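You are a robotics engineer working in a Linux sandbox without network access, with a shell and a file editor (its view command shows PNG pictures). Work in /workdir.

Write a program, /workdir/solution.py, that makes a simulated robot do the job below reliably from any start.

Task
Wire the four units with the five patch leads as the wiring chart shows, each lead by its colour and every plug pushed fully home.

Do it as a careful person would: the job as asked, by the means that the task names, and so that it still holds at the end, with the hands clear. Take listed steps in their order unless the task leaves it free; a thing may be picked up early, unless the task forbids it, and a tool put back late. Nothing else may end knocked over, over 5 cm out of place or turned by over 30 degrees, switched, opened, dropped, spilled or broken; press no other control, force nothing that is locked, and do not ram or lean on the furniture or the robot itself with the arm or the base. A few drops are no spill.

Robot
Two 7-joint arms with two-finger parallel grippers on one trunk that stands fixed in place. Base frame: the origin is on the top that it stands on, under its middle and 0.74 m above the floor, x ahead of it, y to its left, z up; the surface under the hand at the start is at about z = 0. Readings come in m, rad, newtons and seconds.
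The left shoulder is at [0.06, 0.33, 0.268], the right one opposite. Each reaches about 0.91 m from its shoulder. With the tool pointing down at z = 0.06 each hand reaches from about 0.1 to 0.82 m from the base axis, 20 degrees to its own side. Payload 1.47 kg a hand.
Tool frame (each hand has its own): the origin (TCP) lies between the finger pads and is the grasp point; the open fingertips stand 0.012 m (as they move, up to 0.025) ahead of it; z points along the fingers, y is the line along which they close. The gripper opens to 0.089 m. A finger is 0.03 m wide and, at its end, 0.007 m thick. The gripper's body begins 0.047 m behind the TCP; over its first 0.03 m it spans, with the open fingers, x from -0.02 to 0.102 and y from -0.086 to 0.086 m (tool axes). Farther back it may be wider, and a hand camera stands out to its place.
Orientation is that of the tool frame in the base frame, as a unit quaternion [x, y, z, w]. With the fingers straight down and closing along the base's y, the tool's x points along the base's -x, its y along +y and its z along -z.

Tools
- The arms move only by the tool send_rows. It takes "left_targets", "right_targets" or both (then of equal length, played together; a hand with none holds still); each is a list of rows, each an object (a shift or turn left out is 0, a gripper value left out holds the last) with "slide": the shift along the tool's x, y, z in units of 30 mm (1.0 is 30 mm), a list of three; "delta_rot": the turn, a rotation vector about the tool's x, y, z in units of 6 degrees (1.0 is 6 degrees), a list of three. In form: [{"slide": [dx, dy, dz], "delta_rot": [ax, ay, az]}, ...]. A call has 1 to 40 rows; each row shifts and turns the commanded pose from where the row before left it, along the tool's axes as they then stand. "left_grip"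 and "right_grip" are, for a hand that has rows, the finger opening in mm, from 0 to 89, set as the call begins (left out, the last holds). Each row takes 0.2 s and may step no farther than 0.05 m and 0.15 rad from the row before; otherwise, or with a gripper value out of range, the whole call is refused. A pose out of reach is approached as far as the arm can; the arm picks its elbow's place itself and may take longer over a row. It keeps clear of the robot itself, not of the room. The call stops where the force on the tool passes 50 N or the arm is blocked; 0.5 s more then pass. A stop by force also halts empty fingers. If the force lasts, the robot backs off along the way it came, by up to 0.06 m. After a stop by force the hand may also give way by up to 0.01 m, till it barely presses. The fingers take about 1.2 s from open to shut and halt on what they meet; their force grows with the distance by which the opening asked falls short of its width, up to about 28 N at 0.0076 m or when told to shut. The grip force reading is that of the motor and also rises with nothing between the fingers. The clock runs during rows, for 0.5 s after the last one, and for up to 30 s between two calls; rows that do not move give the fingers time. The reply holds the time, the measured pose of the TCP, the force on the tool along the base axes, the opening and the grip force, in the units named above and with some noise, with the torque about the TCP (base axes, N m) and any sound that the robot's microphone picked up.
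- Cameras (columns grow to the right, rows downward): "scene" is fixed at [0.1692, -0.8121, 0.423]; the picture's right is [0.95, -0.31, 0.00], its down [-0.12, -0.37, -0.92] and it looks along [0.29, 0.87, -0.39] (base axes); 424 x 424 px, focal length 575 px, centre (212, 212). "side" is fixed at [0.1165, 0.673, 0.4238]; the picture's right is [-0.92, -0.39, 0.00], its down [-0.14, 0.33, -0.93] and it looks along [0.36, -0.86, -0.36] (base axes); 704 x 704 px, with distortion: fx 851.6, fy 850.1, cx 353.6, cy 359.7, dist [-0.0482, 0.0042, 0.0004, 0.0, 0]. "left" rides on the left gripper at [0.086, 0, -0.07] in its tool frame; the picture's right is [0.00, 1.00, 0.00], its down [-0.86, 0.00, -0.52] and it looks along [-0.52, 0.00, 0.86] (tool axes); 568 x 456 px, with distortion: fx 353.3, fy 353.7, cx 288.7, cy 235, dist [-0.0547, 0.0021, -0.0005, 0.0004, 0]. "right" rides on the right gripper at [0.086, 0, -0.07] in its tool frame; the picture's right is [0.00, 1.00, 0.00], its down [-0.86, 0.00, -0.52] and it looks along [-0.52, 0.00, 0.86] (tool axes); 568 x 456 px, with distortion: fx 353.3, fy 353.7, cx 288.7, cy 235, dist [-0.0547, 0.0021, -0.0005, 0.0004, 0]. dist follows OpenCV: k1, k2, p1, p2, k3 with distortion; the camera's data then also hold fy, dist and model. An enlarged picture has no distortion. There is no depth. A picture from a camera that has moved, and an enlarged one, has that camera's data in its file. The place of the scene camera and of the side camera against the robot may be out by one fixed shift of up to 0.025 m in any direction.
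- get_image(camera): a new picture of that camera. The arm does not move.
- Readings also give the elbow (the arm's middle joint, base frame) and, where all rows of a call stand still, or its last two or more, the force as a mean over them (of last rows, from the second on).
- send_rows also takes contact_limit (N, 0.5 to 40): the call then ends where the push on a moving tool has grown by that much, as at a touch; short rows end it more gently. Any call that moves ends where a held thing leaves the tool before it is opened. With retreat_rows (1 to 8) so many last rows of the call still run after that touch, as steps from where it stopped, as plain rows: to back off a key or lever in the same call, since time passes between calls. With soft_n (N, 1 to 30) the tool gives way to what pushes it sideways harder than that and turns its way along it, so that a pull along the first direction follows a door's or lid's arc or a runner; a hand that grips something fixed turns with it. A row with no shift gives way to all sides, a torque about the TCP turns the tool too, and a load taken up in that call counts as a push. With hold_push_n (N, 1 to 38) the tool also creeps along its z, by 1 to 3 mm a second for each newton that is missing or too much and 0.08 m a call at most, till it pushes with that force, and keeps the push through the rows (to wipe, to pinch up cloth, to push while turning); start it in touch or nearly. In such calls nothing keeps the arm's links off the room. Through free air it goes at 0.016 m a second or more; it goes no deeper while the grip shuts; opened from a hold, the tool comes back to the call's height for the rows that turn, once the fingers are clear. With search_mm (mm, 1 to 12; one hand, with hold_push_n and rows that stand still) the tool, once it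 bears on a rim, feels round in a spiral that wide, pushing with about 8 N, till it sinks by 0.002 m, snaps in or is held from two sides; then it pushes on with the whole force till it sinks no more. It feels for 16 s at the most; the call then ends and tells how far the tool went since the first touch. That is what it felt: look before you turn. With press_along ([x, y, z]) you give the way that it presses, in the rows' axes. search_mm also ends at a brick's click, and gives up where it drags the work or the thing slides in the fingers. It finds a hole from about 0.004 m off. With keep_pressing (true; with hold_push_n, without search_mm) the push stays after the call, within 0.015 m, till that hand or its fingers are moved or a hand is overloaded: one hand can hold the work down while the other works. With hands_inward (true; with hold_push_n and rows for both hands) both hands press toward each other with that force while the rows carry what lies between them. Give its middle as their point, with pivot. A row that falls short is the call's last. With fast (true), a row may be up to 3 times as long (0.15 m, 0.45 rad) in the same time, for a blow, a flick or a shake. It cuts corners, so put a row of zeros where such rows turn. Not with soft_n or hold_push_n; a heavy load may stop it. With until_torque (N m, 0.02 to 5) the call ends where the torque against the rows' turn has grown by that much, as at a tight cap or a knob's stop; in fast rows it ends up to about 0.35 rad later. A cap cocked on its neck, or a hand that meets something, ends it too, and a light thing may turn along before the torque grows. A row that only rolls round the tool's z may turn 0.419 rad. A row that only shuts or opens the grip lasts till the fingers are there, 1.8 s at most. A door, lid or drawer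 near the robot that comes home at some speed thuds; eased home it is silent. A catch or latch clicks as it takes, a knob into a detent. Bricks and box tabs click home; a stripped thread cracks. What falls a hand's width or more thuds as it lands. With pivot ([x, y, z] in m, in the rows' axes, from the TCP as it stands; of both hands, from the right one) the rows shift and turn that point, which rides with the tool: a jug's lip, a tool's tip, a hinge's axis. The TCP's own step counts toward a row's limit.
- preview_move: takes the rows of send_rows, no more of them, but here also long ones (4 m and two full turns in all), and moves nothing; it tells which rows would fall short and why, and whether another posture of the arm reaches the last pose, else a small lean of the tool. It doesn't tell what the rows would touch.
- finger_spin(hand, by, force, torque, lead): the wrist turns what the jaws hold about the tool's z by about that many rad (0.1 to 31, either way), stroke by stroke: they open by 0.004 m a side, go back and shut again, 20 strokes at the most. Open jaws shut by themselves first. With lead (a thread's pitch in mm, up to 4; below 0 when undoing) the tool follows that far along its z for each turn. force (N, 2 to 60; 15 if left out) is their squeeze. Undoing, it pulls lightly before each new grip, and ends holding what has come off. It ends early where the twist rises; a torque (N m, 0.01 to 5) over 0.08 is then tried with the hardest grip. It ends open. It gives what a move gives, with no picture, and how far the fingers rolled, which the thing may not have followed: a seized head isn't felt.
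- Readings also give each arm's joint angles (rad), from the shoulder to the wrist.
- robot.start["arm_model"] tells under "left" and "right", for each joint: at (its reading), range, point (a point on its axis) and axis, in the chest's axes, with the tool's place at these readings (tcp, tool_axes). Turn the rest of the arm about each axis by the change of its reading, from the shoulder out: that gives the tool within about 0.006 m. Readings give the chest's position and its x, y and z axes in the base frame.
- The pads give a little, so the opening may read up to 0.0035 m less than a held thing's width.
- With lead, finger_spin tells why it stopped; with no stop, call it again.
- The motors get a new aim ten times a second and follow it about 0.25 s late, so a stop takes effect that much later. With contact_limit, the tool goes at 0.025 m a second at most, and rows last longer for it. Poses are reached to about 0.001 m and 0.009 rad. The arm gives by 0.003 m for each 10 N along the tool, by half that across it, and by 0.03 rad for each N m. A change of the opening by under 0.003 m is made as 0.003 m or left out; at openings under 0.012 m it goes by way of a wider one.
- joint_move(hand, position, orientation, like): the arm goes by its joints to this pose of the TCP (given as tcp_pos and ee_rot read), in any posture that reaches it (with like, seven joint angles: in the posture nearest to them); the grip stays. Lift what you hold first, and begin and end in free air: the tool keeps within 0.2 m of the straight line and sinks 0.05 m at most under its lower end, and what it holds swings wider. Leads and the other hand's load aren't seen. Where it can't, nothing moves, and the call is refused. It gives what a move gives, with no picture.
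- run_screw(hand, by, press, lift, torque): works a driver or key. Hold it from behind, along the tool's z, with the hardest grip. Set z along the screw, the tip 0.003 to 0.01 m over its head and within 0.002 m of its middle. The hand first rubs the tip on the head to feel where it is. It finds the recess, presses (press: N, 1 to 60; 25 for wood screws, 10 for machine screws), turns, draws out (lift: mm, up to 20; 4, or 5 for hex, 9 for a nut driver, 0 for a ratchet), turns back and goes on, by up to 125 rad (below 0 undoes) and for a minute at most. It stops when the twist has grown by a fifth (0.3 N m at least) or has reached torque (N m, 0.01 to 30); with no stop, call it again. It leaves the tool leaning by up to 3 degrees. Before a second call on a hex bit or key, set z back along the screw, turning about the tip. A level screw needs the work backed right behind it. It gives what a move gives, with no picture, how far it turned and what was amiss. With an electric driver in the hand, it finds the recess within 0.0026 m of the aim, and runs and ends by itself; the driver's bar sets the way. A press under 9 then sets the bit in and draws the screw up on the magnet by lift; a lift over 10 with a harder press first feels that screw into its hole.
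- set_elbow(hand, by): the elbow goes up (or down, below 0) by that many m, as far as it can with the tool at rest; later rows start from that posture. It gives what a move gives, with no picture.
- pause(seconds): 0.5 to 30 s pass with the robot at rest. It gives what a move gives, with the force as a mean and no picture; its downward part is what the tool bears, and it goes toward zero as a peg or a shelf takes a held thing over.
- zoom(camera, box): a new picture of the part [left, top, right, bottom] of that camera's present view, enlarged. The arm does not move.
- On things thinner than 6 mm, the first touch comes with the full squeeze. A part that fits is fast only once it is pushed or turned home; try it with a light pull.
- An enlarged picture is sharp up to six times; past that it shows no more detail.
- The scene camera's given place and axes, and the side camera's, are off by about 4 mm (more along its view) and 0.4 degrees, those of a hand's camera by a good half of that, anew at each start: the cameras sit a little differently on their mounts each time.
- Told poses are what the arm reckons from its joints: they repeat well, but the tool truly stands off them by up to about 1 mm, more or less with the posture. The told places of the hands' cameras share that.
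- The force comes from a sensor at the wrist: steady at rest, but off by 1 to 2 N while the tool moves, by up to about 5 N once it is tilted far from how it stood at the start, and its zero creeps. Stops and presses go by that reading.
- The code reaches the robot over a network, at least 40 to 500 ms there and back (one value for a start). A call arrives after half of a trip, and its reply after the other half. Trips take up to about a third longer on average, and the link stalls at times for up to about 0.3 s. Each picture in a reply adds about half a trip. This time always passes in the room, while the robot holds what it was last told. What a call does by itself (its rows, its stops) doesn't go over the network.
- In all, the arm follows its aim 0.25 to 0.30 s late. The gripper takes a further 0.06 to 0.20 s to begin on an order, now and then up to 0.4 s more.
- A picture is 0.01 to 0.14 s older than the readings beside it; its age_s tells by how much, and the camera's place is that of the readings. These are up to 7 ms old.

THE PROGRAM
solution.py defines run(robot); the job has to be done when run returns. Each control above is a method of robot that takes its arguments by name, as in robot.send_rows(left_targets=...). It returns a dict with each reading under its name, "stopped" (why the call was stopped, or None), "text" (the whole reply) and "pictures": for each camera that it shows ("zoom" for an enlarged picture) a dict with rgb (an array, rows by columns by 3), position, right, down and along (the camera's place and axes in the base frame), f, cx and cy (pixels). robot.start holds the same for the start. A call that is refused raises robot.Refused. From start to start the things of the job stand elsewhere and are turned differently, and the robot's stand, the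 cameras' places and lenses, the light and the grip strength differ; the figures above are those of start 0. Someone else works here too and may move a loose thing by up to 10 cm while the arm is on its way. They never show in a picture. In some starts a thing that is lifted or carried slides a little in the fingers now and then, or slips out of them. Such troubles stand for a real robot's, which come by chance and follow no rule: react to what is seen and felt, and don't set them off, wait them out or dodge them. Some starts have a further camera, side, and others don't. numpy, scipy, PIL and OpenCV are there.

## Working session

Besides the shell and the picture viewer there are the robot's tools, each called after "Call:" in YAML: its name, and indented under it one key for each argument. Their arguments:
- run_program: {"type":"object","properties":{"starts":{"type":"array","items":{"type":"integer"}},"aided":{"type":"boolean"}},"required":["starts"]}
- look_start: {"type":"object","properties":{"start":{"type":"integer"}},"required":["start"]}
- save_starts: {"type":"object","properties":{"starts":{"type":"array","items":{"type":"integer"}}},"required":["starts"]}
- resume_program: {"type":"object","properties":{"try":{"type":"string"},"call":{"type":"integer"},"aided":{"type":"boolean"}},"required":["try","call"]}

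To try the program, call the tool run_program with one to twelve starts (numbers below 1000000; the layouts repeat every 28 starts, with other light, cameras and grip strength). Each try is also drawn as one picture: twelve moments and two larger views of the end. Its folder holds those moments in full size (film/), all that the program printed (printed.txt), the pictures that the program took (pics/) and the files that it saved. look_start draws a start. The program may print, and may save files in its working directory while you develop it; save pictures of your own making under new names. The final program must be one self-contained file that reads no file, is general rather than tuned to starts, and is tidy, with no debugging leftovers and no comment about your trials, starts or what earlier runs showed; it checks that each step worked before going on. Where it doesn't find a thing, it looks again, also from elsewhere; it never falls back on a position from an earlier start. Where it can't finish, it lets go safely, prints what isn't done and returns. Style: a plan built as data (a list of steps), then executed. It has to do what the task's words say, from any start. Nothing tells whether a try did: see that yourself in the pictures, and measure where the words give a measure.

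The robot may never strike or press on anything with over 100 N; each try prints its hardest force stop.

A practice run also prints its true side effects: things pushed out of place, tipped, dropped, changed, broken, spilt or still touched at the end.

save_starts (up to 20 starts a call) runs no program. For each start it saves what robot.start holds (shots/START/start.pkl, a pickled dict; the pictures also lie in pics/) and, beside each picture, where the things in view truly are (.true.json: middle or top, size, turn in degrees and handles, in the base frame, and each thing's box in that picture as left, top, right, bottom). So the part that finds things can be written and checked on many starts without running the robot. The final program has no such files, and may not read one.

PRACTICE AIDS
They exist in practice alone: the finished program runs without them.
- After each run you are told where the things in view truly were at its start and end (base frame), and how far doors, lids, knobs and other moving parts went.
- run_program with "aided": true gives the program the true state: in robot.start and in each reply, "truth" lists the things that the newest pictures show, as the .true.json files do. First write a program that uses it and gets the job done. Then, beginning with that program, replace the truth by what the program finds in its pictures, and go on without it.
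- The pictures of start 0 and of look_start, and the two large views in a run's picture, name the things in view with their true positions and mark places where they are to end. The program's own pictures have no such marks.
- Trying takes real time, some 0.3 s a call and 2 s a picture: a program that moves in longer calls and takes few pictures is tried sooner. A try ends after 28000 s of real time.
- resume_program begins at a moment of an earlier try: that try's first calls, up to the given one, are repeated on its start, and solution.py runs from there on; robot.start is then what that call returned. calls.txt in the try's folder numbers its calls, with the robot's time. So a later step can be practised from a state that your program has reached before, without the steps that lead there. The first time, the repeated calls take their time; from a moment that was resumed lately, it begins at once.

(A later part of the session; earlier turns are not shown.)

```bash
cd /workdir && cat src/20_find.py
```

```text
# ---------------------------------------------------------------- the units and the chart

@dataclass
class Rack:
    """The row of units: its sockets from left to right, and the way into them."""
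    sockets: np.ndarray
    yaw: float

    def seat(self, socket):
        """The pose of a plug that is home in this socket."""
        return level_pose(self.sockets[socket] - BODY_HALF[0] * heading(self.yaw), self.yaw)

    def depth(self, points):
        """How far these points lie beyond the units' faces."""
        return (points - self.sockets.mean(0)) @ heading(self.yaw)

    def bench(self):
        """Spots on the table before the units where a plug may be laid."""
        length = apart(self.sockets[0], self.sockets[-1])
        spots = grid(np.arange(-0.28, -0.055, 0.01), np.arange(-0.07, length + 0.06, 0.01), [BODY_HALF[2]])
        return level_pose(self.sockets[-1] * [1, 1, 0], self.yaw).apply(spots)

    def solid(self, count=2):
        length = apart(self.sockets[0], self.sockets[-1])
        box = grid(np.linspace(0, UNIT_DEPTH, 2 + count // 8), np.linspace(-UNIT_MARGIN, length + UNIT_MARGIN, count),
                   (0, UNIT_HEIGHT))
        return level_pose(self.sockets[-1] * [1, 1, 0], self.yaw).apply(box)


def ring_scores(view, centres):
    """How much a socket, a pale ring round a dark hole, stands out at each of these places."""
    ring, hole, face = (sample(view.paleness, view.project(centres[:, None] + ring_points(0, radius, count)))
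                        for radius, count in ((RING_RADIUS, 16), (0.8 * MM, 4), (4.6 * MM, 16)))
    ring = ring.reshape(-1, 8, 2).mean(2)
    around = np.maximum(hole.max(1), 0.7 * face.mean(1))
    return (ring.min(1) + ring.mean(1)) / 2 - around - 1.5 * face.std(1)


def best_ring(view, near, reach):
    """The best socket within reach of a point, at that point's height, and its score."""
    for step, span in ((0.5 * MM, reach), (0.1 * MM, 0.5 * MM)):
        offsets = np.arange(-span, span + step / 2, step)
        centres = near + grid(offsets, offsets, [0])
        scores = ring_scores(view, centres)
        near = centres[scores.argmax()]
    return near, scores.max()


def find_rings(view):
    """Places at the sockets' height where the view shows something like a socket."""
    hollow = cv2.GaussianBlur(cv2.morphologyEx(view.paleness, cv2.MORPH_BLACKHAT, np.ones((7, 7))), (0, 0), 1.2)
    peaks = (hollow == cv2.dilate(hollow, np.ones((5, 5)))) & (hollow > 0.03) & (view.labels != HIDDEN)
    places = view.back_project(np.argwhere(peaks)[:, ::-1], SOCKET_HEIGHT)
    places = places[apart(places, view.p) < 0.33]
    rings = [best_ring(view, place, 1.5 * MM) for place in places[ring_scores(view, places) > -0.1]]
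    return [place for place, score in rings if score > 0.04]


def crossing(eyes, targets):
    """The point nearest to the lines of sight from these eyes to these targets."""
    rays = unit(targets - eyes)
    across = np.eye(3) - rays[:, :, None] * rays[:, None, :]
    return np.linalg.solve(across.sum(0), (across @ eyes[:, :, None]).sum(0))[:, 0]


def find_rack(views, count):
    """The straight row of that many sockets, each seen in two views or more; or None."""
    rings = sorted(((place, view.p) for view in views for place in find_rings(view)), key=lambda ring: -ring[0][1])
    if len(rings) < 2 * count:
        return None
    places, eyes = (np.array(column) for column in zip(*rings))
    rows = {tuple(np.flatnonzero(abs((places - place) @ heading(yaw)) < 3 * MM))
            for place in places for yaw in np.arange(-8, 8.1, 0.25) * DEG}
    for row in map(np.array, sorted(rows, key=len, reverse=True)):
        groups = np.split(row, np.flatnonzero(np.diff(places[row, 1]) < -9 * MM) + 1)
        groups = [group for group in groups if np.ptp(eyes[group, 1]) > 0.03]
        if len(groups) != count:
            continue
        sockets = np.array([crossing(eyes[group], places[group]) for group in groups])
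        if np.diff(sockets[:, 1]).max() < -0.025 and abs(sockets[:, 2] - SOCKET_HEIGHT).max() < 10 * MM:
            slope, offset = np.polyfit(sockets[:, 1], sockets[:, 0], 1)
            y = sockets[:, 1]
            return Rack(np.c_[offset + slope * y, y, np.full(count, SOCKET_HEIGHT)], -np.arctan(slope))
    return None


def chart_colours(view):
    """The colours of the lines that leave the chart's terminals, from left to right; none if in doubt."""
    votes = Counter()
    for row in view.labels[:, ::-1]:
        runs = [(label, len(list(run))) for label, run in itertools.groupby(row)]
        lines = tuple(COLOURS[label] for label, length in runs if 0 <= label < DARK and length <= 9)
        if sorted(lines) == sorted(COLOURS * 2):
            votes[lines] += 1
    if not votes or max(votes.values()) < max(4, 0.7 * votes.total()):
        return ()
    return votes.most_common(1)[0][0]


# ---------------------------------------------------------------- plugs and cords

ON_BODY = grid((-10, -5, 0, 5, 10), (-4.5, 0, 4.5), [2]) * MM
ON_BOOT = grid((-16.5, -19, -21), (-1.5, 1.5), [0.5]) * MM
ON_CORD = grid((-27, -31), [0], [-0.5]) * MM
BESIDE = np.vstack([grid((-9, 0, 9), (-13.5, 13.5), [0]), grid([20], (-4, 4), [0]), grid([-21], (-8, 8), [0])]) * MM
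AROUND = grid(np.arange(-120, 61, 2), np.arange(-50, 51, 2), [0]) * MM
HEIGHTS = np.arange(-10, 51, 2.5) * MM
LYING = np.array([4 * MM, 4 * MM, 0.7 * MM, 5 * DEG, 4 * DEG, 12 * DEG])
SEATED = np.array([4 * MM, 1 * MM, 0.3 * MM, 5 * DEG, 0.5 * DEG, 0.5 * DEG])


def outline(view, pose, shape, count):
    """Points of a convex shape on its outline in the view, with the outward normals in the picture."""
    pixels = view.project(pose.apply(shape))
    start = cv2.convexHull(pixels.astype(np.float32), returnPoints=False)[:, 0]
    end = np.roll(start, -1)
    edges = pixels[end] - pixels[start]
    lengths = np.linalg.norm(edges, axis=1) + 1e-9
    along = (np.arange(count) + 0.5) / count * lengths.sum()
    k = np.searchsorted(np.cumsum(lengths), along)
    part = (1 - (np.cumsum(lengths)[k] - along) / lengths[k])[:, None]
    points = shape[start[k]] * (1 - part) + shape[end[k]] * part
    normals = edges[k][:, ::-1] * [1, -1] / lengths[k][:, None]
    outward = ((pixels[start[k]] - pixels.mean(0)) * normals).sum(1) > 0
    return points, np.where(outward[:, None], normals, -normals)


def match_edges(view, pose, shape, label, others, reach, count):
    """Where the outline of a shape truly lies: the nearest step, along each normal, from its label to any other.
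    Returns the shape's points, the normals, the edges found, and how many points could be seen at all."""
    points, normals = outline(view, pose, shape, count)
    pixels = view.project(pose.apply(points))
    scale = view.scale(pose.p)
    hull = view.hull(pose.apply(others))
    free = np.array([cv2.pointPolygonTest(hull, (float(u), float(v)), True) < -0.3 * MM * scale for u, v in pixels])
    free &= view.label_of(pixels) != HIDDEN
    points, normals, pixels = points[free], normals[free], pixels[free]
    step = max(0.25, 0.04 * MM * scale)
    rim = int(max(1.5, 0.7 * MM * scale) / step)
    half = int(reach * scale / step) + rim
    offsets = np.arange(-half, half + 1) * step
    lines = pixels[:, None] + offsets[:, None] * normals[:, None]
    labels = view.label_of(lines)
    total = np.cumsum(np.where(labels == HIDDEN, 0.5, labels == label), axis=1)
    contrast = (2 * total[:, rim:-rim] - total[:, :-2 * rim] - total[:, 2 * rim:]) / rim
    best = np.argmax(contrast - 0.3 * abs(offsets[rim:-rim]) / (reach * scale), axis=1)
    rows = np.arange(len(best))
    found = contrast[rows, best] > 0.7
    colours = sample(view.rgb, lines[rows[:, None], best[:, None] + np.arange(2 * rim + 1)])
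    change = colours[:, -1:] - colours[:, :1]
    beyond = ((colours - colours[:, :1]) * change).sum(2) / ((change * change).sum(2) + 1e-6)
    middle = offsets[best] + step * ((1 - np.clip(beyond, 0, 1)).sum(1) - 0.5)
    edges = pixels + middle[:, None] * normals
    return points[found], normals[found], edges[found], len(found)


def fit_outlines(views, colour, body, guess, freedom):
    """Lay the outlines of a plug's body and boot on the views. freedom is how far each of the guess's
    six coordinates may be out. Returns the pose and the share of the body's outline that agrees with it."""
    change = np.zeros(6)
    for reach in np.array([4, 2, 1.2]) * MM:
        pose = guess.nudged(change * freedom)
        bodies = [(view, *match_edges(view, pose, body, COLOURS.index(colour), BOOT, reach, 60)) for view in views]
        boots = [(view, *match_edges(view, pose, BOOT, DARK, body * 0.9, reach, 20)) for view in views]

        def misses(x, matches):
            trial = guess.nudged(x * freedom)
            return np.concatenate([((view.project(trial.apply(points)) - edges) * normals).sum(1) / view.scale(pose.p)
                                   for view, points, normals, edges, _ in matches])

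        def residuals(x):
            miss = misses(x, bodies + boots) / (0.25 * reach)
            return np.r_[np.sign(miss) * np.sqrt(np.log1p(miss ** 2)), x]

        change = least_squares(residuals, change, max_nfev=12).x
    agreement = (abs(misses(change, bodies)) < 0.9 * MM).sum() / max(30, sum(match[-1] for match in bodies))
    return guess.nudged(change * freedom), agreement


def fit_plug(views, colour, guess, freedom):
    """The pose of a plug near this guess, flat or rolled onto an edge by its cord, and how well the views agree."""
    views = [view for view in views if (view.label_at(guess.apply(ON_BODY)) != HIDDEN).mean() > 0.3]
    if not views:
        return guess, 0.0
    flat = fit_outlines(views, colour, BODY, guess, freedom)
    if flat[1] > 0.85:
        return flat
    rolled = fit_outlines(views, colour, ROLLED_BODY, guess.at_height(max(guess.p[2], BODY_DIAGONAL / 2)), freedom)
    return rolled if rolled[1] > max(0.6, flat[1] + 0.15) else flat


def plug_scores(views, colour, places, yaws):
    """How well a plug lying flat at each place, with each yaw, explains the views."""
    label = COLOURS.index(colour)

    def part(marks, wanted, unseen):
        turned = np.array([marks @ turn("z", yaw).T for yaw in yaws])
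        return share(views, places[:, None, None] + turned, wanted, unseen)

    return (0.5 * part(ON_BODY, label, 0) + 0.35 * part(ON_BOOT, DARK, 0.5) + 0.15 * part(ON_CORD, label, 0.5)
            - 0.5 * part(BESIDE, label, 0.2))


def has_tail(views, colour, plug, unseen):
    """Whether the views show a boot or a cord behind this plug, as they don't behind other things of its colour."""
    boot, cord = share(views, plug.apply(ON_BOOT), DARK, unseen), share(views, plug.apply(ON_CORD), COLOURS.index(colour))
    return max(boot, cord) > 0.4


def find_plugs(views, colour, rack):
    """The loose plugs of this colour in the views, the clearest first."""
    views = [view.only(colour) for view in views]
    places = []
    for view in views:
        size = max(3, round(8 * MM * view.f[0] / view.p[2]))
        own, seen = (cv2.blur(pixels.astype(np.float32), (size, size))
                     for pixels in (view.labels == COLOURS.index(colour), view.labels != HIDDEN))
        dense = own > np.maximum(0.75 * seen, 0.3)
        if dense.any():
            places.append(view.back_project(np.argwhere(dense)[::3, ::-1], BODY_HALF[2]))
    if not places:
        return []
    places = np.unique(np.rint(np.vstack(places)[:, :2] / (3 * MM)), axis=0) * 3 * MM
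    places = np.c_[places, np.full(len(places), BODY_HALF[2])]
    beside = abs(places[:, 1] - np.clip(places[:, 1], *rack.sockets[[-1, 0], 1])) > UNIT_MARGIN + 4 * MM
    places = places[(rack.depth(places) < UNIT_DEPTH * beside) & (apart(places, rack.sockets.mean(0)) < 0.5)]
    yaws = np.arange(-180, 180, 12) * DEG
    scores = plug_scores(views, colour, places, yaws)
    plugs = {}
    for _ in range(4):
        if not scores.size or scores.max() < 0.5:
            break
        place, yaw = np.unravel_index(scores.argmax(), scores.shape)
        pose, agreement = fit_plug(views, colour, level_pose(places[place], yaws[yaw]), LYING)
        scores[apart(places, places[place]) < 13 * MM] = 0
        new = all(apart(pose.p, other.p) > 12 * MM for other in plugs)
        if new and agreement > 0.45 and has_tail(views, colour, pose, 0):
            plugs[pose] = agreement
    return sorted(plugs, key=plugs.get, reverse=True)


def cords_near(views, place, plugs):
    """Points of the cords round a level place, in its frame, and their labels: at each spot, the middle of the
    heights at which the views agree on a cord. plugs lists the colours and poses of what is no cord."""
    points = place.at_height(0).apply(AROUND)[:, None] + HEIGHTS[:, None] * UP
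    found = []
    for view in sorted(views, key=lambda view: np.linalg.norm(view.p - place.p))[:3]:
        for colour, plug in plugs:
            solid = view.covered(plug.apply(np.vstack([BODY, BOOT]) * [1.1, 1.25, 1.25]))
            view = view.without(solid & np.isin(view.labels, (COLOURS.index(colour), DARK)))
        found.append(view.label_at(points))
    found = np.array(found)
    cords, labels = [], []
    for label in range(DARK):
        agreed = ((found == label).sum(0) >= 2) & (found < DARK).all(0)
        spots = agreed.sum(1) >= 2
        heights = agreed[spots] @ HEIGHTS / agreed[spots].sum(1)
        cords.append(AROUND[spots] + (np.maximum(heights, CORD_RADIUS) - place.p[2])[:, None] * UP)
        labels += [label] * spots.sum()
    return np.vstack(cords), np.array(labels, int)


def lies_over(view, upper, lower):
    """Whether the view shows the cord of the one colour cutting across that of the other."""
    pieces = view.mask(lower)
    pieces |= cv2.dilate(pieces, disc(7)) & (view.labels == DARK) & ~cv2.dilate(view.mask(upper), disc(3))
    count, index = cv2.connectedComponents(pieces)
    sizes = np.bincount(index[view.mask(lower) > 0], minlength=count)
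    long = np.isin(index, np.flatnonzero(sizes > 30))
    bridges = cv2.dilate(view.mask(upper), disc(4)) & cv2.dilate(long.astype(np.uint8), disc(14))
    return len(np.unique(cv2.connectedComponents(long | bridges)[1][long])) < len(np.unique(index[long]))


def bend_side(view, colour):
    """To which side, left (1) or right (-1), the lead that hangs from the fingers is bent. A cord keeps
    the bend in which it lay; hanging, its upper part, which is near and so looks thick, bulges the other way."""
    pixels = np.argwhere(cv2.morphologyEx(view.mask(colour), cv2.MORPH_OPEN, disc(3)))[:, ::-1]
    if not len(pixels):
        return 1
    points = view.back_project(pixels, view.tool.p[2] - 0.05) - view.tool.p
    points = points[abs(points[:, 1]) < 0.035]
    rearmost = points[points[:, 0].argsort()[:len(points) // 20]]
    print('  bulge', len(rearmost), (rearmost.mean(0) * 1000).round(1))  #DBG
    return -1 if rearmost[:, 1].sum() > 0 else 1


def measure_held(view, colour, expected, rolled):
    """The pose of the plug in the fingers, from four edges along it: both ends of the boot and of the body."""
    ray = unit(expected.p - view.p)
    onward = unit(np.cross(expected.R[:, 1], -ray))
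    step = 0.05 * MM
    steps = np.arange(-32 * MM, 28 * MM, step)

    def line(aside):
        return view.project(expected.p + aside * expected.R[:, 1] + steps[:, None] * onward)

    def edges(*asides):
        colours = np.mean([sample(view.rgb, line(aside)) for aside in asides], axis=0)
        slope = np.linalg.norm(gaussian_filter1d(colours, 4, axis=0, order=1), axis=1) * MM / step
        return steps[find_peaks(slope, height=0.25, prominence=0.2)[0]]

    def ends(aside, label, near, candidates):
        """The bounds of the stretch with this label, set on the edges near them; NaN if there is no such stretch."""
        inside = view.label_of(line(aside)) == label
        bounds = steps[np.flatnonzero(np.diff(np.r_[False, inside[:-1], False]))].reshape(-1, 2)
        bounds = bounds[np.diff(bounds)[:, 0] > 3 * MM]
        if not len(bounds) or not len(candidates):
            return np.full(2, np.nan)
        bounds = bounds[abs(bounds.mean(1) - near).argmin()]
        misses = abs(candidates - bounds[:, None])
        return np.where(misses.min(1) < 1.2 * MM, candidates[misses.argmin(1)], bounds)

    boot = ends(0, DARK, -10 * MM, edges(-0.6 * MM, 0.6 * MM))
    rears = [ends(aside, COLOURS.index(colour), boot[1] + 5 * MM, edges(aside))[0] for aside in (-5.2 * MM, 5.2 * MM)]
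    rears = [rear for rear in (*rears, np.mean(rears)) if np.isfinite(rear + boot.sum())]
    fronts = [edge for edge in edges(-3.6 * MM, 3.6 * MM) if edge > boot[1] + 10 * MM]
    if not rears or not fronts:
        raise Trouble(f"the {colour} plug is not seen in the fingers")
    if np.ptp(rears) < 0.6 * MM:
        rears = rears[-1:]
    length, _, height = BODY_HALF - BODY_ROUND
    low, high = (-1.2 * MM, 2.8 * MM) if rolled else (-height, height)
    marks = np.array([[BOOT_END, 0, CORD_RADIUS], [-BODY_HALF[0], 0, BOOT_RADII[0]],
                      [-length, 0, low], [length, 0, high]])

    def pose_at(x):
        return expected.nudged([x[0] * MM, 0, x[1] * MM, 0, x[2] * DEG, 0])

    def residuals(x, rear, front):
        rays = pose_at(x).apply(marks) - view.p
        seen = [*boot, rear + BODY_ROUND - 0.1 * MM, front - BODY_ROUND]
        misses = rays @ onward / (rays @ ray) * np.linalg.norm(expected.p - view.p) - seen
        return np.r_[misses / (0.15 * MM), x / [2.5, 0.6, 6]]

    fits = [least_squares(residuals, np.zeros(3), args=pair) for pair in itertools.product(rears, fronts)]
    fit = min(fits, key=lambda each: each.cost)
    if abs(fit.fun[:4]).max() > 5:
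        raise Trouble(f"the {colour} plug lies oddly in the fingers")
    return pose_at(fit.x)
```

```bash
cd /workdir && cat src/30_arms.py src/35_grasp.py
```

```text
# ---------------------------------------------------------------- the arms

SHOULDER = {hand: np.array([0.06, 0.33 * side, 0.268]) for hand, side in SIDE.items()}
PARK = {hand: tool_pose([0.27, 0.38 * side, 0.25]) for hand, side in SIDE.items()}
POSTURE = [-1.8, 1.45, 2.3, 2.6, -0.85, 1.8, -2.15]
ROLL_LIMIT = 2.97
REACH = (0.235, 0.665)
SAFE_HEIGHT = 0.11


def strain(hand, place, yaw=0.0):
    """How hard it is for this hand to stand over that place with that yaw; over 1, it cannot."""
    way = place - SHOULDER[hand]
    inward = -SIDE[hand] * (wrap(yaw) - np.arctan2(way[1], way[0]))
    radius = np.hypot(way[0], way[1])
    crowded = any(apart(place, PARK[other].p) < 0.15 for other in SIDE if other != hand)
    camera = place - 0.1 * heading(yaw)
    at_trunk = apart(camera, 0) < 0.06 or min(apart(camera, shoulder) for shoulder in SHOULDER.values()) < 0.09
    if inward > 32 * DEG or radius < REACH[0] or crowded or at_trunk:
        return np.inf
    return max(radius / REACH[1], 0.99 * (inward > -8 * DEG))


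def within_reach(hand, place, near, far):
    """The nearest point at this place's height whose level distance from the hand's shoulder lies in that range."""
    way = (place - SHOULDER[hand]) * [1, 1, 0]
    return place - way + unit(way) * np.clip(np.linalg.norm(way), near, far)


def between(hand, start, goal, stride):
    """Evenly spaced tool poses from start to goal, turning the way round that this hand's wrist allows."""
    first, last = (np.r_[pose.p, wrap(pose.yaw - SIDE[hand] * 70 * DEG) + SIDE[hand] * 70 * DEG, pose.tilt]
                   for pose in (start, goal))
    count = np.ceil(max(np.linalg.norm((last - first)[:3]) / stride, np.linalg.norm((last - first)[3:]) / 0.11, 1))
    return [tool_pose(each[:3], *each[3:]) for each in np.linspace(first, last, int(count) + 1)[1:]]


class Arms:
    """The two arms with their cameras. One works at a time; the other waits at its side."""

    def __init__(self, robot):
        self.robot = robot
        self.reply = robot.start
        self.hand = None
        self.mounts = {}
        self.whites = {}
        self.heard = Counter()

    def call(self, control, **arguments):
        try:
            reply = getattr(self.robot, control)(**arguments)
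        except self.robot.Refused as refusal:
            raise Trouble(f"{control} was refused: {refusal}") from refusal
        self.heard.update(sound for sound in ("snap", "pop") if sound in (reply.get("heard") or ""))
        return reply

    def reading(self, name):
        return np.array(self.reply[f"{self.hand}_{name}"], float)

    @property
    def pose(self):
        return Pose(self.reading("tcp_pos"), Rotation.from_quat(self.reading("ee_rot")).as_matrix())

    @property
    def force(self):
        return self.reading("ft_force")

    @property
    def width(self):
        return float(self.reading("width"))

    def follow(self, poses, rest=0, grip=None, **options):
        """Send the rows that lead through these poses, then rest. Returns why they stopped, if they did."""
        steps = [before.inverse() @ after for before, after in zip([self.pose] + poses, poses)]
        rows = [{"slide": (step.p / (30 * MM)).tolist(),
                 "delta_rot": (Rotation.from_matrix(step.R).as_rotvec() / (6 * DEG)).tolist()} for step in steps]
        rows += [{}] * rest
        if grip is not None:
            options[f"{self.hand}_grip"] = grip / MM
        for first in range(0, len(rows), 40):
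            self.reply = self.call("send_rows", **{f"{self.hand}_targets": rows[first:first + 40]}, **options)
            if self.reply["stopped"]:
                break
        return self.reply["stopped"]

    def move(self, *way, stride=0.04, **options):
        poses = [self.pose]
        for goal in way:
            poses += between(self.hand, poses[-1], goal, stride)
        return self.follow(poses[1:], **options)

    def slide(self, shift, stride=2 * MM, **options):
        count = max(1, int(np.ceil(np.linalg.norm(shift) / stride)))
        return self.follow([self.pose.shifted(shift * (k + 1) / count) for k in range(count)], **options)

    def grip(self, opening):
        self.follow([], rest=1, grip=opening)
        return self.width

    def fly(self, goal, grip=None):
        """Go to this pose through the free air above the work; if the arm falls short, again from its side."""
        for afresh in (False, True):
            self.use(self.hand, afresh)
            ends = [pose.at_height(SAFE_HEIGHT) for pose in (self.pose, goal) if pose.p[2] < SAFE_HEIGHT - MM]
            stopped = self.move(*ends, goal, rest=2, grip=grip)
            if not stopped and self.miss(goal) > 3 * MM:
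                stopped = self.move(goal, rest=2)
            if stopped:
                break
            if self.miss(goal) < 6 * MM:
                return
        raise Trouble(f"the {self.hand} hand did not get to {goal.p.round(2)}: {stopped or 'it fell short'}")

    def miss(self, goal):
        error = self.pose.inverse() @ goal
        return np.linalg.norm(error.p) + 0.1 * Rotation.from_matrix(error.R).magnitude()

    def park(self):
        """Take the working hand to its side, in the posture from which it reaches the whole row."""
        if self.hand is None:
            return
        goal = PARK[self.hand]
        self.move(self.pose.at_height(max(self.pose.p[2], SAFE_HEIGHT)), goal)
        if self.miss(goal) > 0.01:
            self.move(goal.shifted([0.15, -0.15 * SIDE[self.hand], 0]), goal)
        if self.miss(goal) > 0.01 or abs(self.reading("joint angles") - POSTURE).max() > 0.8:
            self.reply = self.call("joint_move", hand=self.hand, position=goal.p.tolist(),
                                   orientation=Rotation.from_matrix(goal.R).as_quat().tolist(), like=POSTURE)
        self.hand = None

    def use(self, hand, afresh=False):
        """Make this the working hand. One whose joints have run up to their limits starts afresh from its side."""
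        if afresh or hand != self.hand or abs(self.reading("joint angles")[::2]).max() > ROLL_LIMIT:
            self.park()
            self.hand = hand

    def picture(self):
        return self.call("get_image", camera=self.hand)["pictures"][self.hand]

    def calibrate(self, hand):
        """Find where this hand's camera sits, from pictures of the open fingers before different backgrounds."""
        self.use(hand)
        self.use(hand, afresh=True)
        if self.width < 0.085:
            self.follow([], rest=8, grip=0.089)
        pictures = []
        for shift in ([0, 0, 0], [-0.04, -0.12, 0], [0.05, -0.2, -0.05], [0, -0.06, -0.08]):
            self.fly(PARK[hand].shifted(np.array(shift) * [1, SIDE[hand], 1]))
            pictures.append(self.picture())
            if len(pictures) > 1 and (mount := find_mount(pictures, self.width)) is not None:
                self.mounts[hand] = mount
                return
        raise Trouble(f"the {hand} camera does not show the fingers clearly")

    def look(self):
        view = View(self.picture(), self.pose.p, self.mounts[self.hand])
        self.whites[self.hand] = view.white
        view.hide_fingers(self.width)
        return view

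    def look_between_fingers(self):
        picture = self.call("zoom", camera=self.hand, box=[189, 230, 389, 430])["pictures"]["zoom"]
        return View(picture, self.pose.p, self.mounts[self.hand], self.whites[self.hand])


# ---------------------------------------------------------------- grasps

OPENING = 22 * MM
NARROW = 17.5 * MM
SLIT = 12.5 * MM
WIDE = 50 * MM
LOW_TIP = 1.5 * MM
HIGH_TIP = 5 * MM
SWEEP_TIP = 15.5 * MM
TOOL_ON_PLUG = turn("y", np.pi)

# The fingers from above: half their length, how far they reach beyond the opening, and from what height up.
FOOTPRINT = np.array([[15, 7, 0], [10, 14, 9], [14, 26, 46]]) * MM
PLUG_MARKS = np.vstack([grid(np.linspace(-13, 13, 7), (-7, 0, 7), [6]), grid((-16, -20, -23), (-3.5, 3.5), [3]),
                        grid((17, 22, 27), (-1.7, 1.7), [2])]) * MM
SEATED_MARKS = np.vstack([PLUG_MARKS, grid((-27, -31, -35, -39), (-2, 2), [0]) * MM])


@dataclass(frozen=True)
class Grasp:
    """How the fingers come to a plug: they go down at the entry, measured from their place on the plug,
    and then go level. To sweep cords off the plug they do so shut, just above it; else open and low.
    Far enough back they take the cord, which may lie aside. barred: another cord crosses behind them.
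    bare: no cord lies where they could pinch it against the plug."""
    setback: float = 6 * MM
    opening: float = OPENING
    tip: float = LOW_TIP
    entry: tuple = (0, 0)
    sweep: bool = False
    aside: float = 0.0
    barred: bool = False
    bare: bool = False

    @property
    def stations(self):
        """Where the fingertips stand in the plug's frame, and the opening: at the entry, in place, and down."""
        opening, tip = (0, SWEEP_TIP) if self.sweep else (self.opening, self.tip)
        place = np.array([-self.setback, self.aside, -BODY_HALF[2]])
        return ((place + [*self.entry, tip], opening), (place + tip * UP, opening),
                (place + self.tip * UP, self.opening))

    @property
    def whole(self):
        """Whether the plug can be pushed home in this grasp."""
        return 4 * MM <= self.setback <= 14 * MM

    @property
    def by_cord(self):
        return self.setback > FINGER_HALF - BOOT_END

    def holds(self, width):
        """Whether fingers that have shut to this width hold what they should, and nothing else."""
        if self.by_cord:
            return 2.5 * MM < width < 2 * CORD_RADIUS + MM
        flat, rolled = 2 * BODY_HALF[1] + 0.35 * MM, BODY_DIAGONAL - 0.7 * MM
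        return flat - 1.85 * MM < width < rolled + 1.4 * MM and (self.bare or not flat < width < rolled)

    @property
    def manner(self):
        return self.by_cord and self.setback, self.sweep, *np.sign(self.entry)


def body_grasps(plug):
    setbacks = (6, 10, 14, 22, -10, -20) + ((4,) if abs(plug.R[2, 0]) < 4 * DEG else ())
    slides = [((along * MM, 0), False) for along in (0, 34)]
    sweeps = [(tuple(entry), True) for entry in grid((0, -26, 24), (0, -12, 12, -22, 22)) * MM]
    return [Grasp(setback * MM, opening, tip, *approach) for setback, opening, tip, approach in
            itertools.product(setbacks, (OPENING, NARROW), (LOW_TIP, HIGH_TIP), slides + sweeps)]


def trail(points):
    """From points of a lead in its plug's frame: how far aside the cord lies, as a function of x."""
    def aside(x, bend):
        return bend * np.minimum(x - BOOT_END, 0) ** 2

    x, y, _ = points[points[:, 0] > -0.1].T
    bend = max(np.linspace(-8, 8, 81), key=lambda each: (abs(y - aside(x, each)) < 2.5 * MM).sum() - abs(each))
    return partial(aside, bend=bend)


def possible_grasps(plug, own, others):
    """The grasps on a plug and on its cord, among these points of its own cord and of others."""
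    aside = trail(own)
    crossings = others[abs(others[:, 1] - aside(others[:, 0])) < 5 * MM, 0]
    grasps = body_grasps(plug)
    for setback, opening in itertools.product(np.array([44, 56, 68, 80]) * MM, (NARROW, SLIT)):
        pinched = (abs(own[:, 0] + setback) < FINGER_HALF) & (abs(own[:, 1] - aside(-setback)) < 4 * MM)
        if pinched.sum() > 8:
            grasps.append(Grasp(setback, opening, LOW_TIP + BODY_HALF[2] - plug.p[2], aside=aside(-setback)))
    bare = (abs(np.vstack([own, others]) / (BODY_HALF + [6 * MM, 7 * MM, 1])) < 1).all(1).sum() < 3
    return [replace(grasp, barred=(abs(crossings + grasp.setback + 0.04) < 0.03).sum() > 2, bare=bare)
            for grasp in grasps]


def tool_at(plug, tips):
    """The tool's pose with its fingertips at this point of a plug's frame, leaning as the plug does."""
    tilt = np.clip(np.arcsin(plug.R[2, 0]), -15 * DEG, 15 * DEG)
    tool = tool_pose(plug.p, plug.yaw, tilt)
    place = tool.apply(TOOL_ON_PLUG @ tips)
    place[2] = max(place[2], LOW_TIP + FINGER_HALF * np.sin(abs(tilt)))
    return Pose(place - SHUT_TIP * tool.R[:, 2], tool.R)


def room(points, tips, opening):
    """The level room that each point has from fingers that have come down to there; below 0, they meet."""
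    along, aside, above = (points - tips).T
    gaps = [np.where(above > height, np.maximum(abs(along) - length, abs(aside) - opening / 2 - reach), np.inf)
            for length, reach, height in FOOTPRINT]
    return np.min(gaps, axis=0)


def hazard(grasp, own, others, loose, fixed):
    """What speaks against a grasp, among these points of the lead's own cord, of other cords,
    of loose plugs and of what cannot give way."""
    entry, place, down = grasp.stations
    cords = np.vstack([own[abs(own[:, 1] - grasp.aside) > min(grasp.opening / 2 - MM, BODY_HALF[1])], others])
    way = (entry, ((entry[0] + place[0]) / 2, entry[1]), down)
    if any((room(fixed, *station) < 1.5 * MM).any() for station in way):
        return np.inf
    total = (0.3 * grasp.sweep + 0.4 * (not grasp.sweep and any(grasp.entry)) + 3 * np.hypot(*grasp.entry)
             + 9 * (OPENING - grasp.opening) + 0.03 * (grasp.tip > LOW_TIP)
             + 8 * min(abs(grasp.setback - Grasp.setback), 0.02) + 2 * grasp.setback * grasp.by_cord)
    descents = [(cords, *entry)] + [(cords[cords[:, 2] < place[0][2]], *down)] * grasp.sweep
    for points, tips, opening in descents:
        met = room(points, tips, opening) < MM
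        caught = met & (abs(points[:, 1] - tips[1]) < (opening or NARROW) / 2 + MM)
        total += 1.5 * min(caught.sum() / 12, 1) + 0.4 * min(met.sum() / 24, 1)
        total += 3 * (room(loose, tips, opening) < MM).any()
    return total + 0.2 * (room(loose, *down) < 2.5 * MM).any()


def cord_path(start, end):
    """About where a lead's cord lies between two plugs: a curve of the cord's length that leaves both straight."""
    t = np.linspace(0, 1, 80)[:, None]
    a, b = (plug.apply([BOOT_END, 0, 0]) for plug in (start, end))
    for pull in np.arange(0.02, 0.26, 0.01):
        path = ((1 - t) ** 3 * a + 3 * t * (1 - t) ** 2 * (a - pull * start.R[:, 0])
                + 3 * t ** 2 * (1 - t) * (b - pull * end.R[:, 0]) + t ** 3 * b)
        if np.linalg.norm(np.diff(path, axis=0), axis=1).sum() > CORD_LENGTH:
            break
    return np.vstack([start.p, path, end.p])
```

```bash
cd /workdir && sed -n 1,330p src/40_job.py
```

```text
# ---------------------------------------------------------------- the job

HOVER_HEIGHT = 0.085
CARRY_HEIGHT = 0.11
CLEAR_HEIGHT = 0.22
STAND_OFF = 9 * MM

# A lead that is lifted by one plug hangs free at this height, which the hand has within this range of its shoulder.
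HANG_HEIGHT = 0.47
HANG_REACH = (0.27, 0.5)

# The hand's way while the hanging plug comes down on a spot: ahead of the spot, toward the cord's bend, and up.
LANDING = np.array([[0.085, 0.017, HANG_HEIGHT], [0.085, 0.017, 0.4], [0.04, -0.06, 0.32], [0, -0.12, 0.22]])

# Points round a spot, denser toward its middle, where the table should be bare for a plug to be laid there.
BERTH = np.vstack([radius * heading(np.arange(0, 360, 10) * DEG + 50 * radius) for radius in np.arange(4, 57, 2) * MM])

# Rounds of looks over the bench: the height, how far before the units, and how far to the left of their middle.
SURVEYS = ((0.22, (0.10, 0.25), (-0.22, 0.02, 0.26)),
           (0.20, (0.16,), (0.32, 0.14, -0.10, -0.30)))


@dataclass
class Step:
    """The name of one of Job's steps, and the hand, colour or socket that it is for."""
    action: str
    subject: object = None
    allowed: int = 3
    vital: bool = False
    tries: int = 0
    troubles: int = 0
    freeings: int = 0
    failed: Counter = field(default_factory=Counter)
    shunned: list = field(default_factory=list)


def wire(colour):
    return Step("plug_in", colour, allowed=20)


class Job:
    """What is known of the bench, and the steps that work on it. A step returns the steps that it needs next.
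    seated tells for each filled socket which hand saw its plug at home, and at what depth."""

    def __init__(self, robot):
        self.arms = Arms(robot)
        self.rack = None
        self.wiring = ()
        self.seated = {}
        self.loose = {colour: [] for colour in COLOURS}
        self.laid = {colour: [] for colour in COLOURS}
        self.views = []
        self.gripped = 0.0

    def sockets(self, colour):
        return [socket for socket, wanted in enumerate(self.wiring) if wanted == colour]

    def empty(self, colour):
        return [socket for socket in self.sockets(colour) if socket not in self.seated]

    def filled(self, colour):
        return [socket for socket in self.sockets(colour) if socket in self.seated]

    def missing(self, colour):
        return len(self.loose[colour]) < len(self.empty(colour))

    def stands_proud(self, plug):
        """Whether a plug in a socket is less deep than the others, as when a cord is trapped before it."""
        depths = [depth for _, depth in self.seated.values()]
        return len(depths) > len(COLOURS) and self.rack.depth(plug.p) < np.median(depths) - 2.3 * MM

    def best_hand(self, *poses):
        """The hand that stands over all these poses most easily, or None; the working hand is favoured."""
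        strains = {hand: max(strain(hand, pose.p, pose.yaw) for pose in poses) for hand in SIDE}
        able = [hand for hand in SIDE if strains[hand] <= 1]
        return min(able, key=lambda hand: strains[hand] - 0.12 * (hand == self.arms.hand), default=None)

    def hand_for(self, colour, plug):
        """The hand that takes this plug, if possible one that reaches its lead's sockets as well; or None."""
        seats = [self.rack.seat(socket) for socket in self.empty(colour)]
        hands = (self.best_hand(plug, *some) for some in (seats, seats[:1], seats[1:], []))
        return next(filter(None, hands), None)

    def nearest_hand(self, place):
        if abs(place[1]) > 0.12:
            return "left" if place[1] > 0 else "right"
        return self.best_hand(level_pose(place, 0)) or self.arms.hand

    # ------------------------------------------------------------ looking

    def look(self, with_seated=False):
        """A view without the units and, unless asked for, without the seated plugs."""
        view = self.arms.look()
        view.hide(self.rack.solid())
        for socket in () if with_seated else self.seated:
            for shape in (BODY, BOOT):
                view.hide(self.rack.seat(socket).apply(shape * 1.2))
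        return view

    def look_down(self, place, height=0.125, grip=OPENING, with_seated=False):
        """Look down on a place from as near to it as the arm and the chart allow."""
        above = np.array([min(place[0] + 0.03, self.rack.sockets[:, 0].min() + 0.02), place[1], height])
        tcp = within_reach(self.arms.hand, above, REACH[0] + 0.015, REACH[1] - 0.045)
        self.arms.fly(tool_pose(tcp, tilt=-15 * DEG), grip=grip)
        return self.look(with_seated)

    def look_closely(self, place):
        """Two views of a place, from its left and from its right."""
        asides = (0.06, -0.06) if self.arms.pose.p[1] > place[1] else (-0.06, 0.06)
        return [self.look_down(place + [0, aside, 0]) for aside in asides]

    def find_seated(self, socket):
        """The plug that sits in this socket, home or not; or None."""
        seat = self.rack.seat(socket)
        for aside in (0, 0.06, -0.06):
            view = self.look_down(seat.p + [0, aside, 0], with_seated=True)
            fits = [fit_plug([view], self.wiring[socket], seat.nudged([-out, 0, 0, 0, 0, 0]), SEATED)
                    for out in (0, 5 * MM, 10 * MM)]
            plug, agreement = max(fits, key=lambda fit: fit[1] - 20 * apart(fit[0].p, seat.p))
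            print('  socket', socket, ((seat.inverse() @ plug).p * 1000).round(1), [round(f[1], 2) for f in fits])  #DBG
            if agreement > 0.45:
                return plug
        return None

    def note_plugs(self, views):
        """Update the loose plugs from these views; those that lie outside them are kept."""
        self.views = views
        for colour, known in self.loose.items():
            if not self.empty(colour):
                known.clear()
                continue
            found = find_plugs(views, colour, self.rack)
            bare = [view.only(colour) for view in views]
            unseen = [plug for plug in known if share(bare, plug.apply(ON_BODY), COLOURS.index(colour), 1) > 0.6
                      and has_tail(bare, colour, plug, 1) and all(apart(plug.p, other.p) > 0.012 for other in found)]
            self.loose[colour] = (found + unseen)[:len(self.empty(colour))]
        print('loose', ' '.join(c[0] + ''.join(f'({p.p[0] * 1000:.0f} {p.p[1] * 1000:.0f} {p.p[2] * 1000:.0f} {p.yaw / DEG:.0f})' for p in ps) for c, ps in self.loose.items() if ps))  #DBG

    def survey(self, colours):
        """Look over the whole bench, and again from elsewhere if plugs of these colours are missing."""
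        middle, views = self.rack.sockets.mean(0), []
        for height, backs, asides in SURVEYS:
            for aside, back in itertools.product(asides, backs):
                place = middle + [-back, aside, 0]
                self.arms.use(self.nearest_hand(place))
                views.append(self.look_down(place, height, 0.089))
            self.note_plugs(views)
            if not any(map(self.missing, colours)):
                return

    def scout(self, step):
        """Look closely at the plug to move next, and at the other one if that then seems the better.
        Returns the plug, or None."""
        colour, places, views, searched = step.subject, [], [], False
        while len(places) < 4:
            if self.missing(colour) and (step.shunned or not self.loose[colour]) and not searched:
                self.survey([colour])
                places, views, searched = [], [], True
            if not self.loose[colour]:
                return None
            plug = min(self.loose[colour], key=partial(self.drawback, step))
            if any(apart(plug.p, place) < 0.045 for place in places):
                return plug
            self.arms.use(self.hand_for(colour, plug) or self.nearest_hand(plug.p))
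            places.append(plug.p)
            views += self.look_closely(plug.p)
            self.note_plugs(views)
        return None

    # ------------------------------------------------------------ choosing

    def lead_order(self):
        """The order that leaves each lead a plug clear of the loops before it, and little else lying over it."""
        loops = {colour: cord_path(*map(self.rack.seat, self.sockets(colour))) for colour in COLOURS}
        rooms, crossed, over = {}, {}, {}
        for colour, other in itertools.permutations(COLOURS, 2):
            plugs = self.loose[colour] or [self.rack.seat(self.sockets(colour)[0])]
            rooms[colour, other] = [apart(loops[other], plug.p).min() for plug in plugs]
            crossed[colour, other] = apart(loops[other][:, None], cord_path(plugs[0], plugs[-1])).min() < 8 * MM
            over[colour, other] = any(lies_over(view, colour, other) for view in self.views)

        def cost(order):
            total = sum(0.3 * crossed[later, first] + 0.4 * over[later, first]
                        for first, later in itertools.combinations(order, 2))
            for index, colour in enumerate(order[1:], 1):
                room = np.min([rooms[colour, other] for other in order[:index]], axis=0).max()
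                total += max(0, 1 - room / 0.055) ** 2 * 4
            return total

        order = min(itertools.permutations(COLOURS), key=cost)
        print('order', ' '.join(order), f'{cost(order):.1f}', 'over', [a[0] + b[0] for a, b in over if over[a, b]], 'crossed', [b[0] + a[0] for a, b in itertools.combinations(order, 2) if crossed[b, a]])  #DBG
        return order

    def best_grasp(self, step, plug, hand):
        """The grasp on this plug with the least hazard, shunning manners that have failed; and that hazard.
        A grasp in which the plug cannot go home is the worse, and more so with a cord across the way back."""
        colour, place = step.subject, plug.level()
        plugs = [(name, each) for name, known in self.loose.items() for each in known]
        cords, labels = cords_near(self.views, place, plugs)
        own, others = cords[labels == COLOURS.index(colour)], cords[labels != COLOURS.index(colour)]
        units = self.rack.solid(200)
        solids = ([each.apply(PLUG_MARKS) for _, each in plugs if apart(each.p, plug.p) > 8 * MM],
                  [self.rack.seat(socket).apply(SEATED_MARKS) for socket in self.seated] + [units[units[:, 2] > 0]])
        loose, fixed = (place.inverse().apply(np.vstack([np.empty((0, 3)), *points])) for points in solids)
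        fixed = fixed[apart(fixed, 0) < 0.14]
        costs = {}
        for grasp in possible_grasps(plug, own, others):
            if not grasp.by_cord or strain(hand, plug.apply([-grasp.setback, 0, 0]), plug.yaw) <= 1:
                costs[grasp] = (hazard(grasp, own, others, loose, fixed) + 0.7 * step.failed[grasp.manner]
                                + 0.2 * grasp.barred + (not grasp.whole) * (0.7 + 0.4 * grasp.barred))
        return min(costs.items(), key=lambda entry: entry[1])

    def drawback(self, step, plug):
        """What speaks against taking this plug next, rather than its twin."""
        hand = self.hand_for(step.subject, plug)
        if hand is None or self.rack.depth(plug.p) > 0.02:
            return np.inf
        shunned = sum(apart(plug.p, place) < 0.015 for place in step.shunned)
        return self.best_grasp(step, plug, hand)[1] + shunned + 0.1 * strain(hand, plug.p, plug.yaw)

    def clutter(self, colour, view, spots):
        """What speaks against putting a plug of this colour on each of these spots:
        other things that the view shows there, and having put one there before."""
        taken = [label for label in range(PLAIN) if label != COLOURS.index(colour)]
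        again = sum(apart(spots, place) < 0.025 for place in self.laid[colour])
        return share([view], spots[:, None] + BERTH, taken, unseen=0.05) + 0.03 * again

    def best_landing(self, colour, view, ours, theirs):
        """The spot for the plug that hangs below the held one, given the seats of the two: on the bare table,
        near its own seat and on that side, and where a hand can take it."""
        side = np.sign(theirs.p[1] - ours.p[1])
        spots = self.rack.bench()
        spots = spots[self.rack.depth(spots) < -0.11]
        starts = spots + LANDING[0] * [1, side, 1]
        misses = [apart(start, within_reach(self.arms.hand, start, *HANG_REACH)) for start in starts]
        awkward = [self.best_hand(level_pose(spot, side * 80 * DEG), theirs) is None for spot in spots]
        cost = (12 * self.clutter(colour, view, spots) + apart(spots, theirs.p) + 30 * np.array(misses) + awkward
                + 8 * np.maximum(0, 0.09 - side * (spots - ours.p)[:, 1]) + 8 * np.maximum(0, apart(spots, ours.p) - 0.27))
        print('  landing', side, (spots[cost.argmin()] * 1000).round(), f'{cost.min():.2f} clutter {12 * self.clutter(colour, view, spots[[cost.argmin()]])[0]:.2f}')  #DBG
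        return spots[cost.argmin()]

    def best_spot(self, colour, view, near, held):
        """Where to lay the held plug: on the bare table near this place, and off the lead's other leg."""
        spots = [spot for spot in self.rack.bench() if strain(self.arms.hand, spot + [held.p[0], 0, 0]) <= 1]
        spots = np.array(sorted(spots, key=partial(apart, near))[:120])
        cost = 6 * self.clutter(colour, view, spots) + 4 * apart(spots, near)
        for other, known in self.loose.items():
            for plug in known:
                cost += apart(spots, plug.p) < 0.045
                if other == colour:
                    leg = plug.apply(grid(np.arange(-0.14, 0, 0.01), [0], [0]))
                    cost += 0.3 * (apart(spots[:, None], leg).min(1) < 0.025) + (apart(spots, plug.p) > CORD_LENGTH)
        return level_pose(spots[cost.argmin()], 0)

    def ways_to_free(self, step, plug):
        """What to do before another, bolder try at a plug that is not found or cannot be taken: pull out its twin,
        so as to lift the lead by that; or, as a last resort, the seated plug that stands over it."""
        step.failed.clear()
        step.freeings += 1
        step.shunned += [plug.p] if plug else []
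        sockets = self.filled(step.subject)
        if plug and not sockets and step.freeings > 3:
            sockets = [socket for socket in self.seated
                       if apart(self.rack.seat(socket).apply(SEATED_MARKS), plug.p).min() < 0.023]
        return [Step("unplug", socket, allowed=2) for socket in sockets[:1]] + [step]

    # ------------------------------------------------------------ handling

    def hover(self, colour, plug):
        """Go above a plug and look at it once more. Returns its pose."""
        self.arms.fly(tool_pose(plug.p, plug.yaw).at_height(HOVER_HEIGHT), grip=OPENING)
        view = self.look()
        self.views.append(view)
        again, agreement = fit_plug([view.only(colour)], colour, plug, LYING * [1, 1, 0.1, 0.1, 0.1, 0.5])
        print('take', colour, (plug.p * 1000).round(1), f'{plug.yaw / DEG:.0f} pitch {plug.R[2, 0] / DEG:.0f} again', ((plug.inverse() @ again).p * 1000).round(1), f'{agreement:.2f}')  #DBG
        if apart(again.p, plug.p) > 4 * MM or (agreement < 0.35 and share(
                [view.only(colour)], plug.apply(ON_BODY), COLOURS.index(colour), 1) < 0.8):
            raise Trouble(f"the {colour} plug is no longer where it was seen")
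        if again.p[2] < BODY_HALF[2] + 2 * MM and abs(again.R[2, 0]) < 6 * DEG:
            return level_pose(view.back_project(view.project(again.p), BODY_HALF[2])[0], again.yaw)
        return again

    def take(self, colour, plug, grasp):
        """Close the fingers on a plug's body or on its cord. Returns the plug's pose in the tool frame."""
        arms = self.arms
        plug = plug.level() if grasp.by_cord else plug
        entry, place, down = (tool_at(plug, tips) for tips, _ in grasp.stations)
        gently = dict(stride=5 * MM, rest=1, contact_limit=5)
        stopped = arms.move(entry.at_height(arms.pose.p[2]), entry, place, grip=grasp.stations[0][1], **gently)
        if grasp.sweep and not stopped:
            arms.grip(grasp.opening)
            stopped = arms.move(down, **gently)
        if stopped or arms.miss(down) > 4 * MM:
            raise Trouble(f"the fingers do not get to the {colour} plug: {stopped or 'the arm fell short'}")
        before = arms.force
        width = self.gripped = arms.grip(0)
        print('  shut', round(arms.width * 1000, 1), (arms.force - before).round(1))  #DBG
        if not grasp.holds(width):
            arms.grip(OPENING)
            raise Trouble(f"the fingers shut to {width / MM:.1f} mm at the {colour} plug")
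        held = arms.pose.inverse() @ plug.at_height(max(plug.p[2], width / 2))
        return Pose(held.p * [1, 0, 1], TOOL_ON_PLUG @ turn("y", arms.pose.tilt - np.arcsin(plug.R[2, 0])))

    def take_seated(self, socket, plug):
        """Close the fingers on a plug in a socket. Returns its pose in the tool frame, and the force in free air."""
        self.arms.use(self.nearest_hand(plug.p))
        self.arms.fly(tool_pose(plug.p, plug.yaw).at_height(SAFE_HEIGHT), grip=OPENING)
        zero = self.arms.force
        held = self.take(self.wiring[socket], plug, Grasp())
        self.ease(zero)
        return held, zero

    def carry(self, *way):
        """Move what is held, gently, and stop if its cord catches."""
        stopped = self.arms.move(*way, stride=0.02, rest=2, contact_limit=5)
        if self.arms.width < 0.6 * self.gripped:
            raise Trouble("the plug slipped out of the fingers")
        if stopped:
            raise Trouble("the lead caught on something")

    def lift(self, grasp):
        """The way up from the table. It begins backward, which slackens the plug's cord and draws the plug from
        under others; but not toward a cord that crosses there."""
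        here = self.arms.pose
        start = here.shifted(-max(20 * MM, 0.7 * grasp.setback) * (not grasp.barred) * heading(here.yaw))
        up = start.at_height(CARRY_HEIGHT)
        return (here.shifted(6 * MM * UP), start.shifted(12 * MM * UP), up,
                up.shifted(-max(0, self.rack.depth(up.p) + 0.04) * heading(self.rack.yaw)))
```

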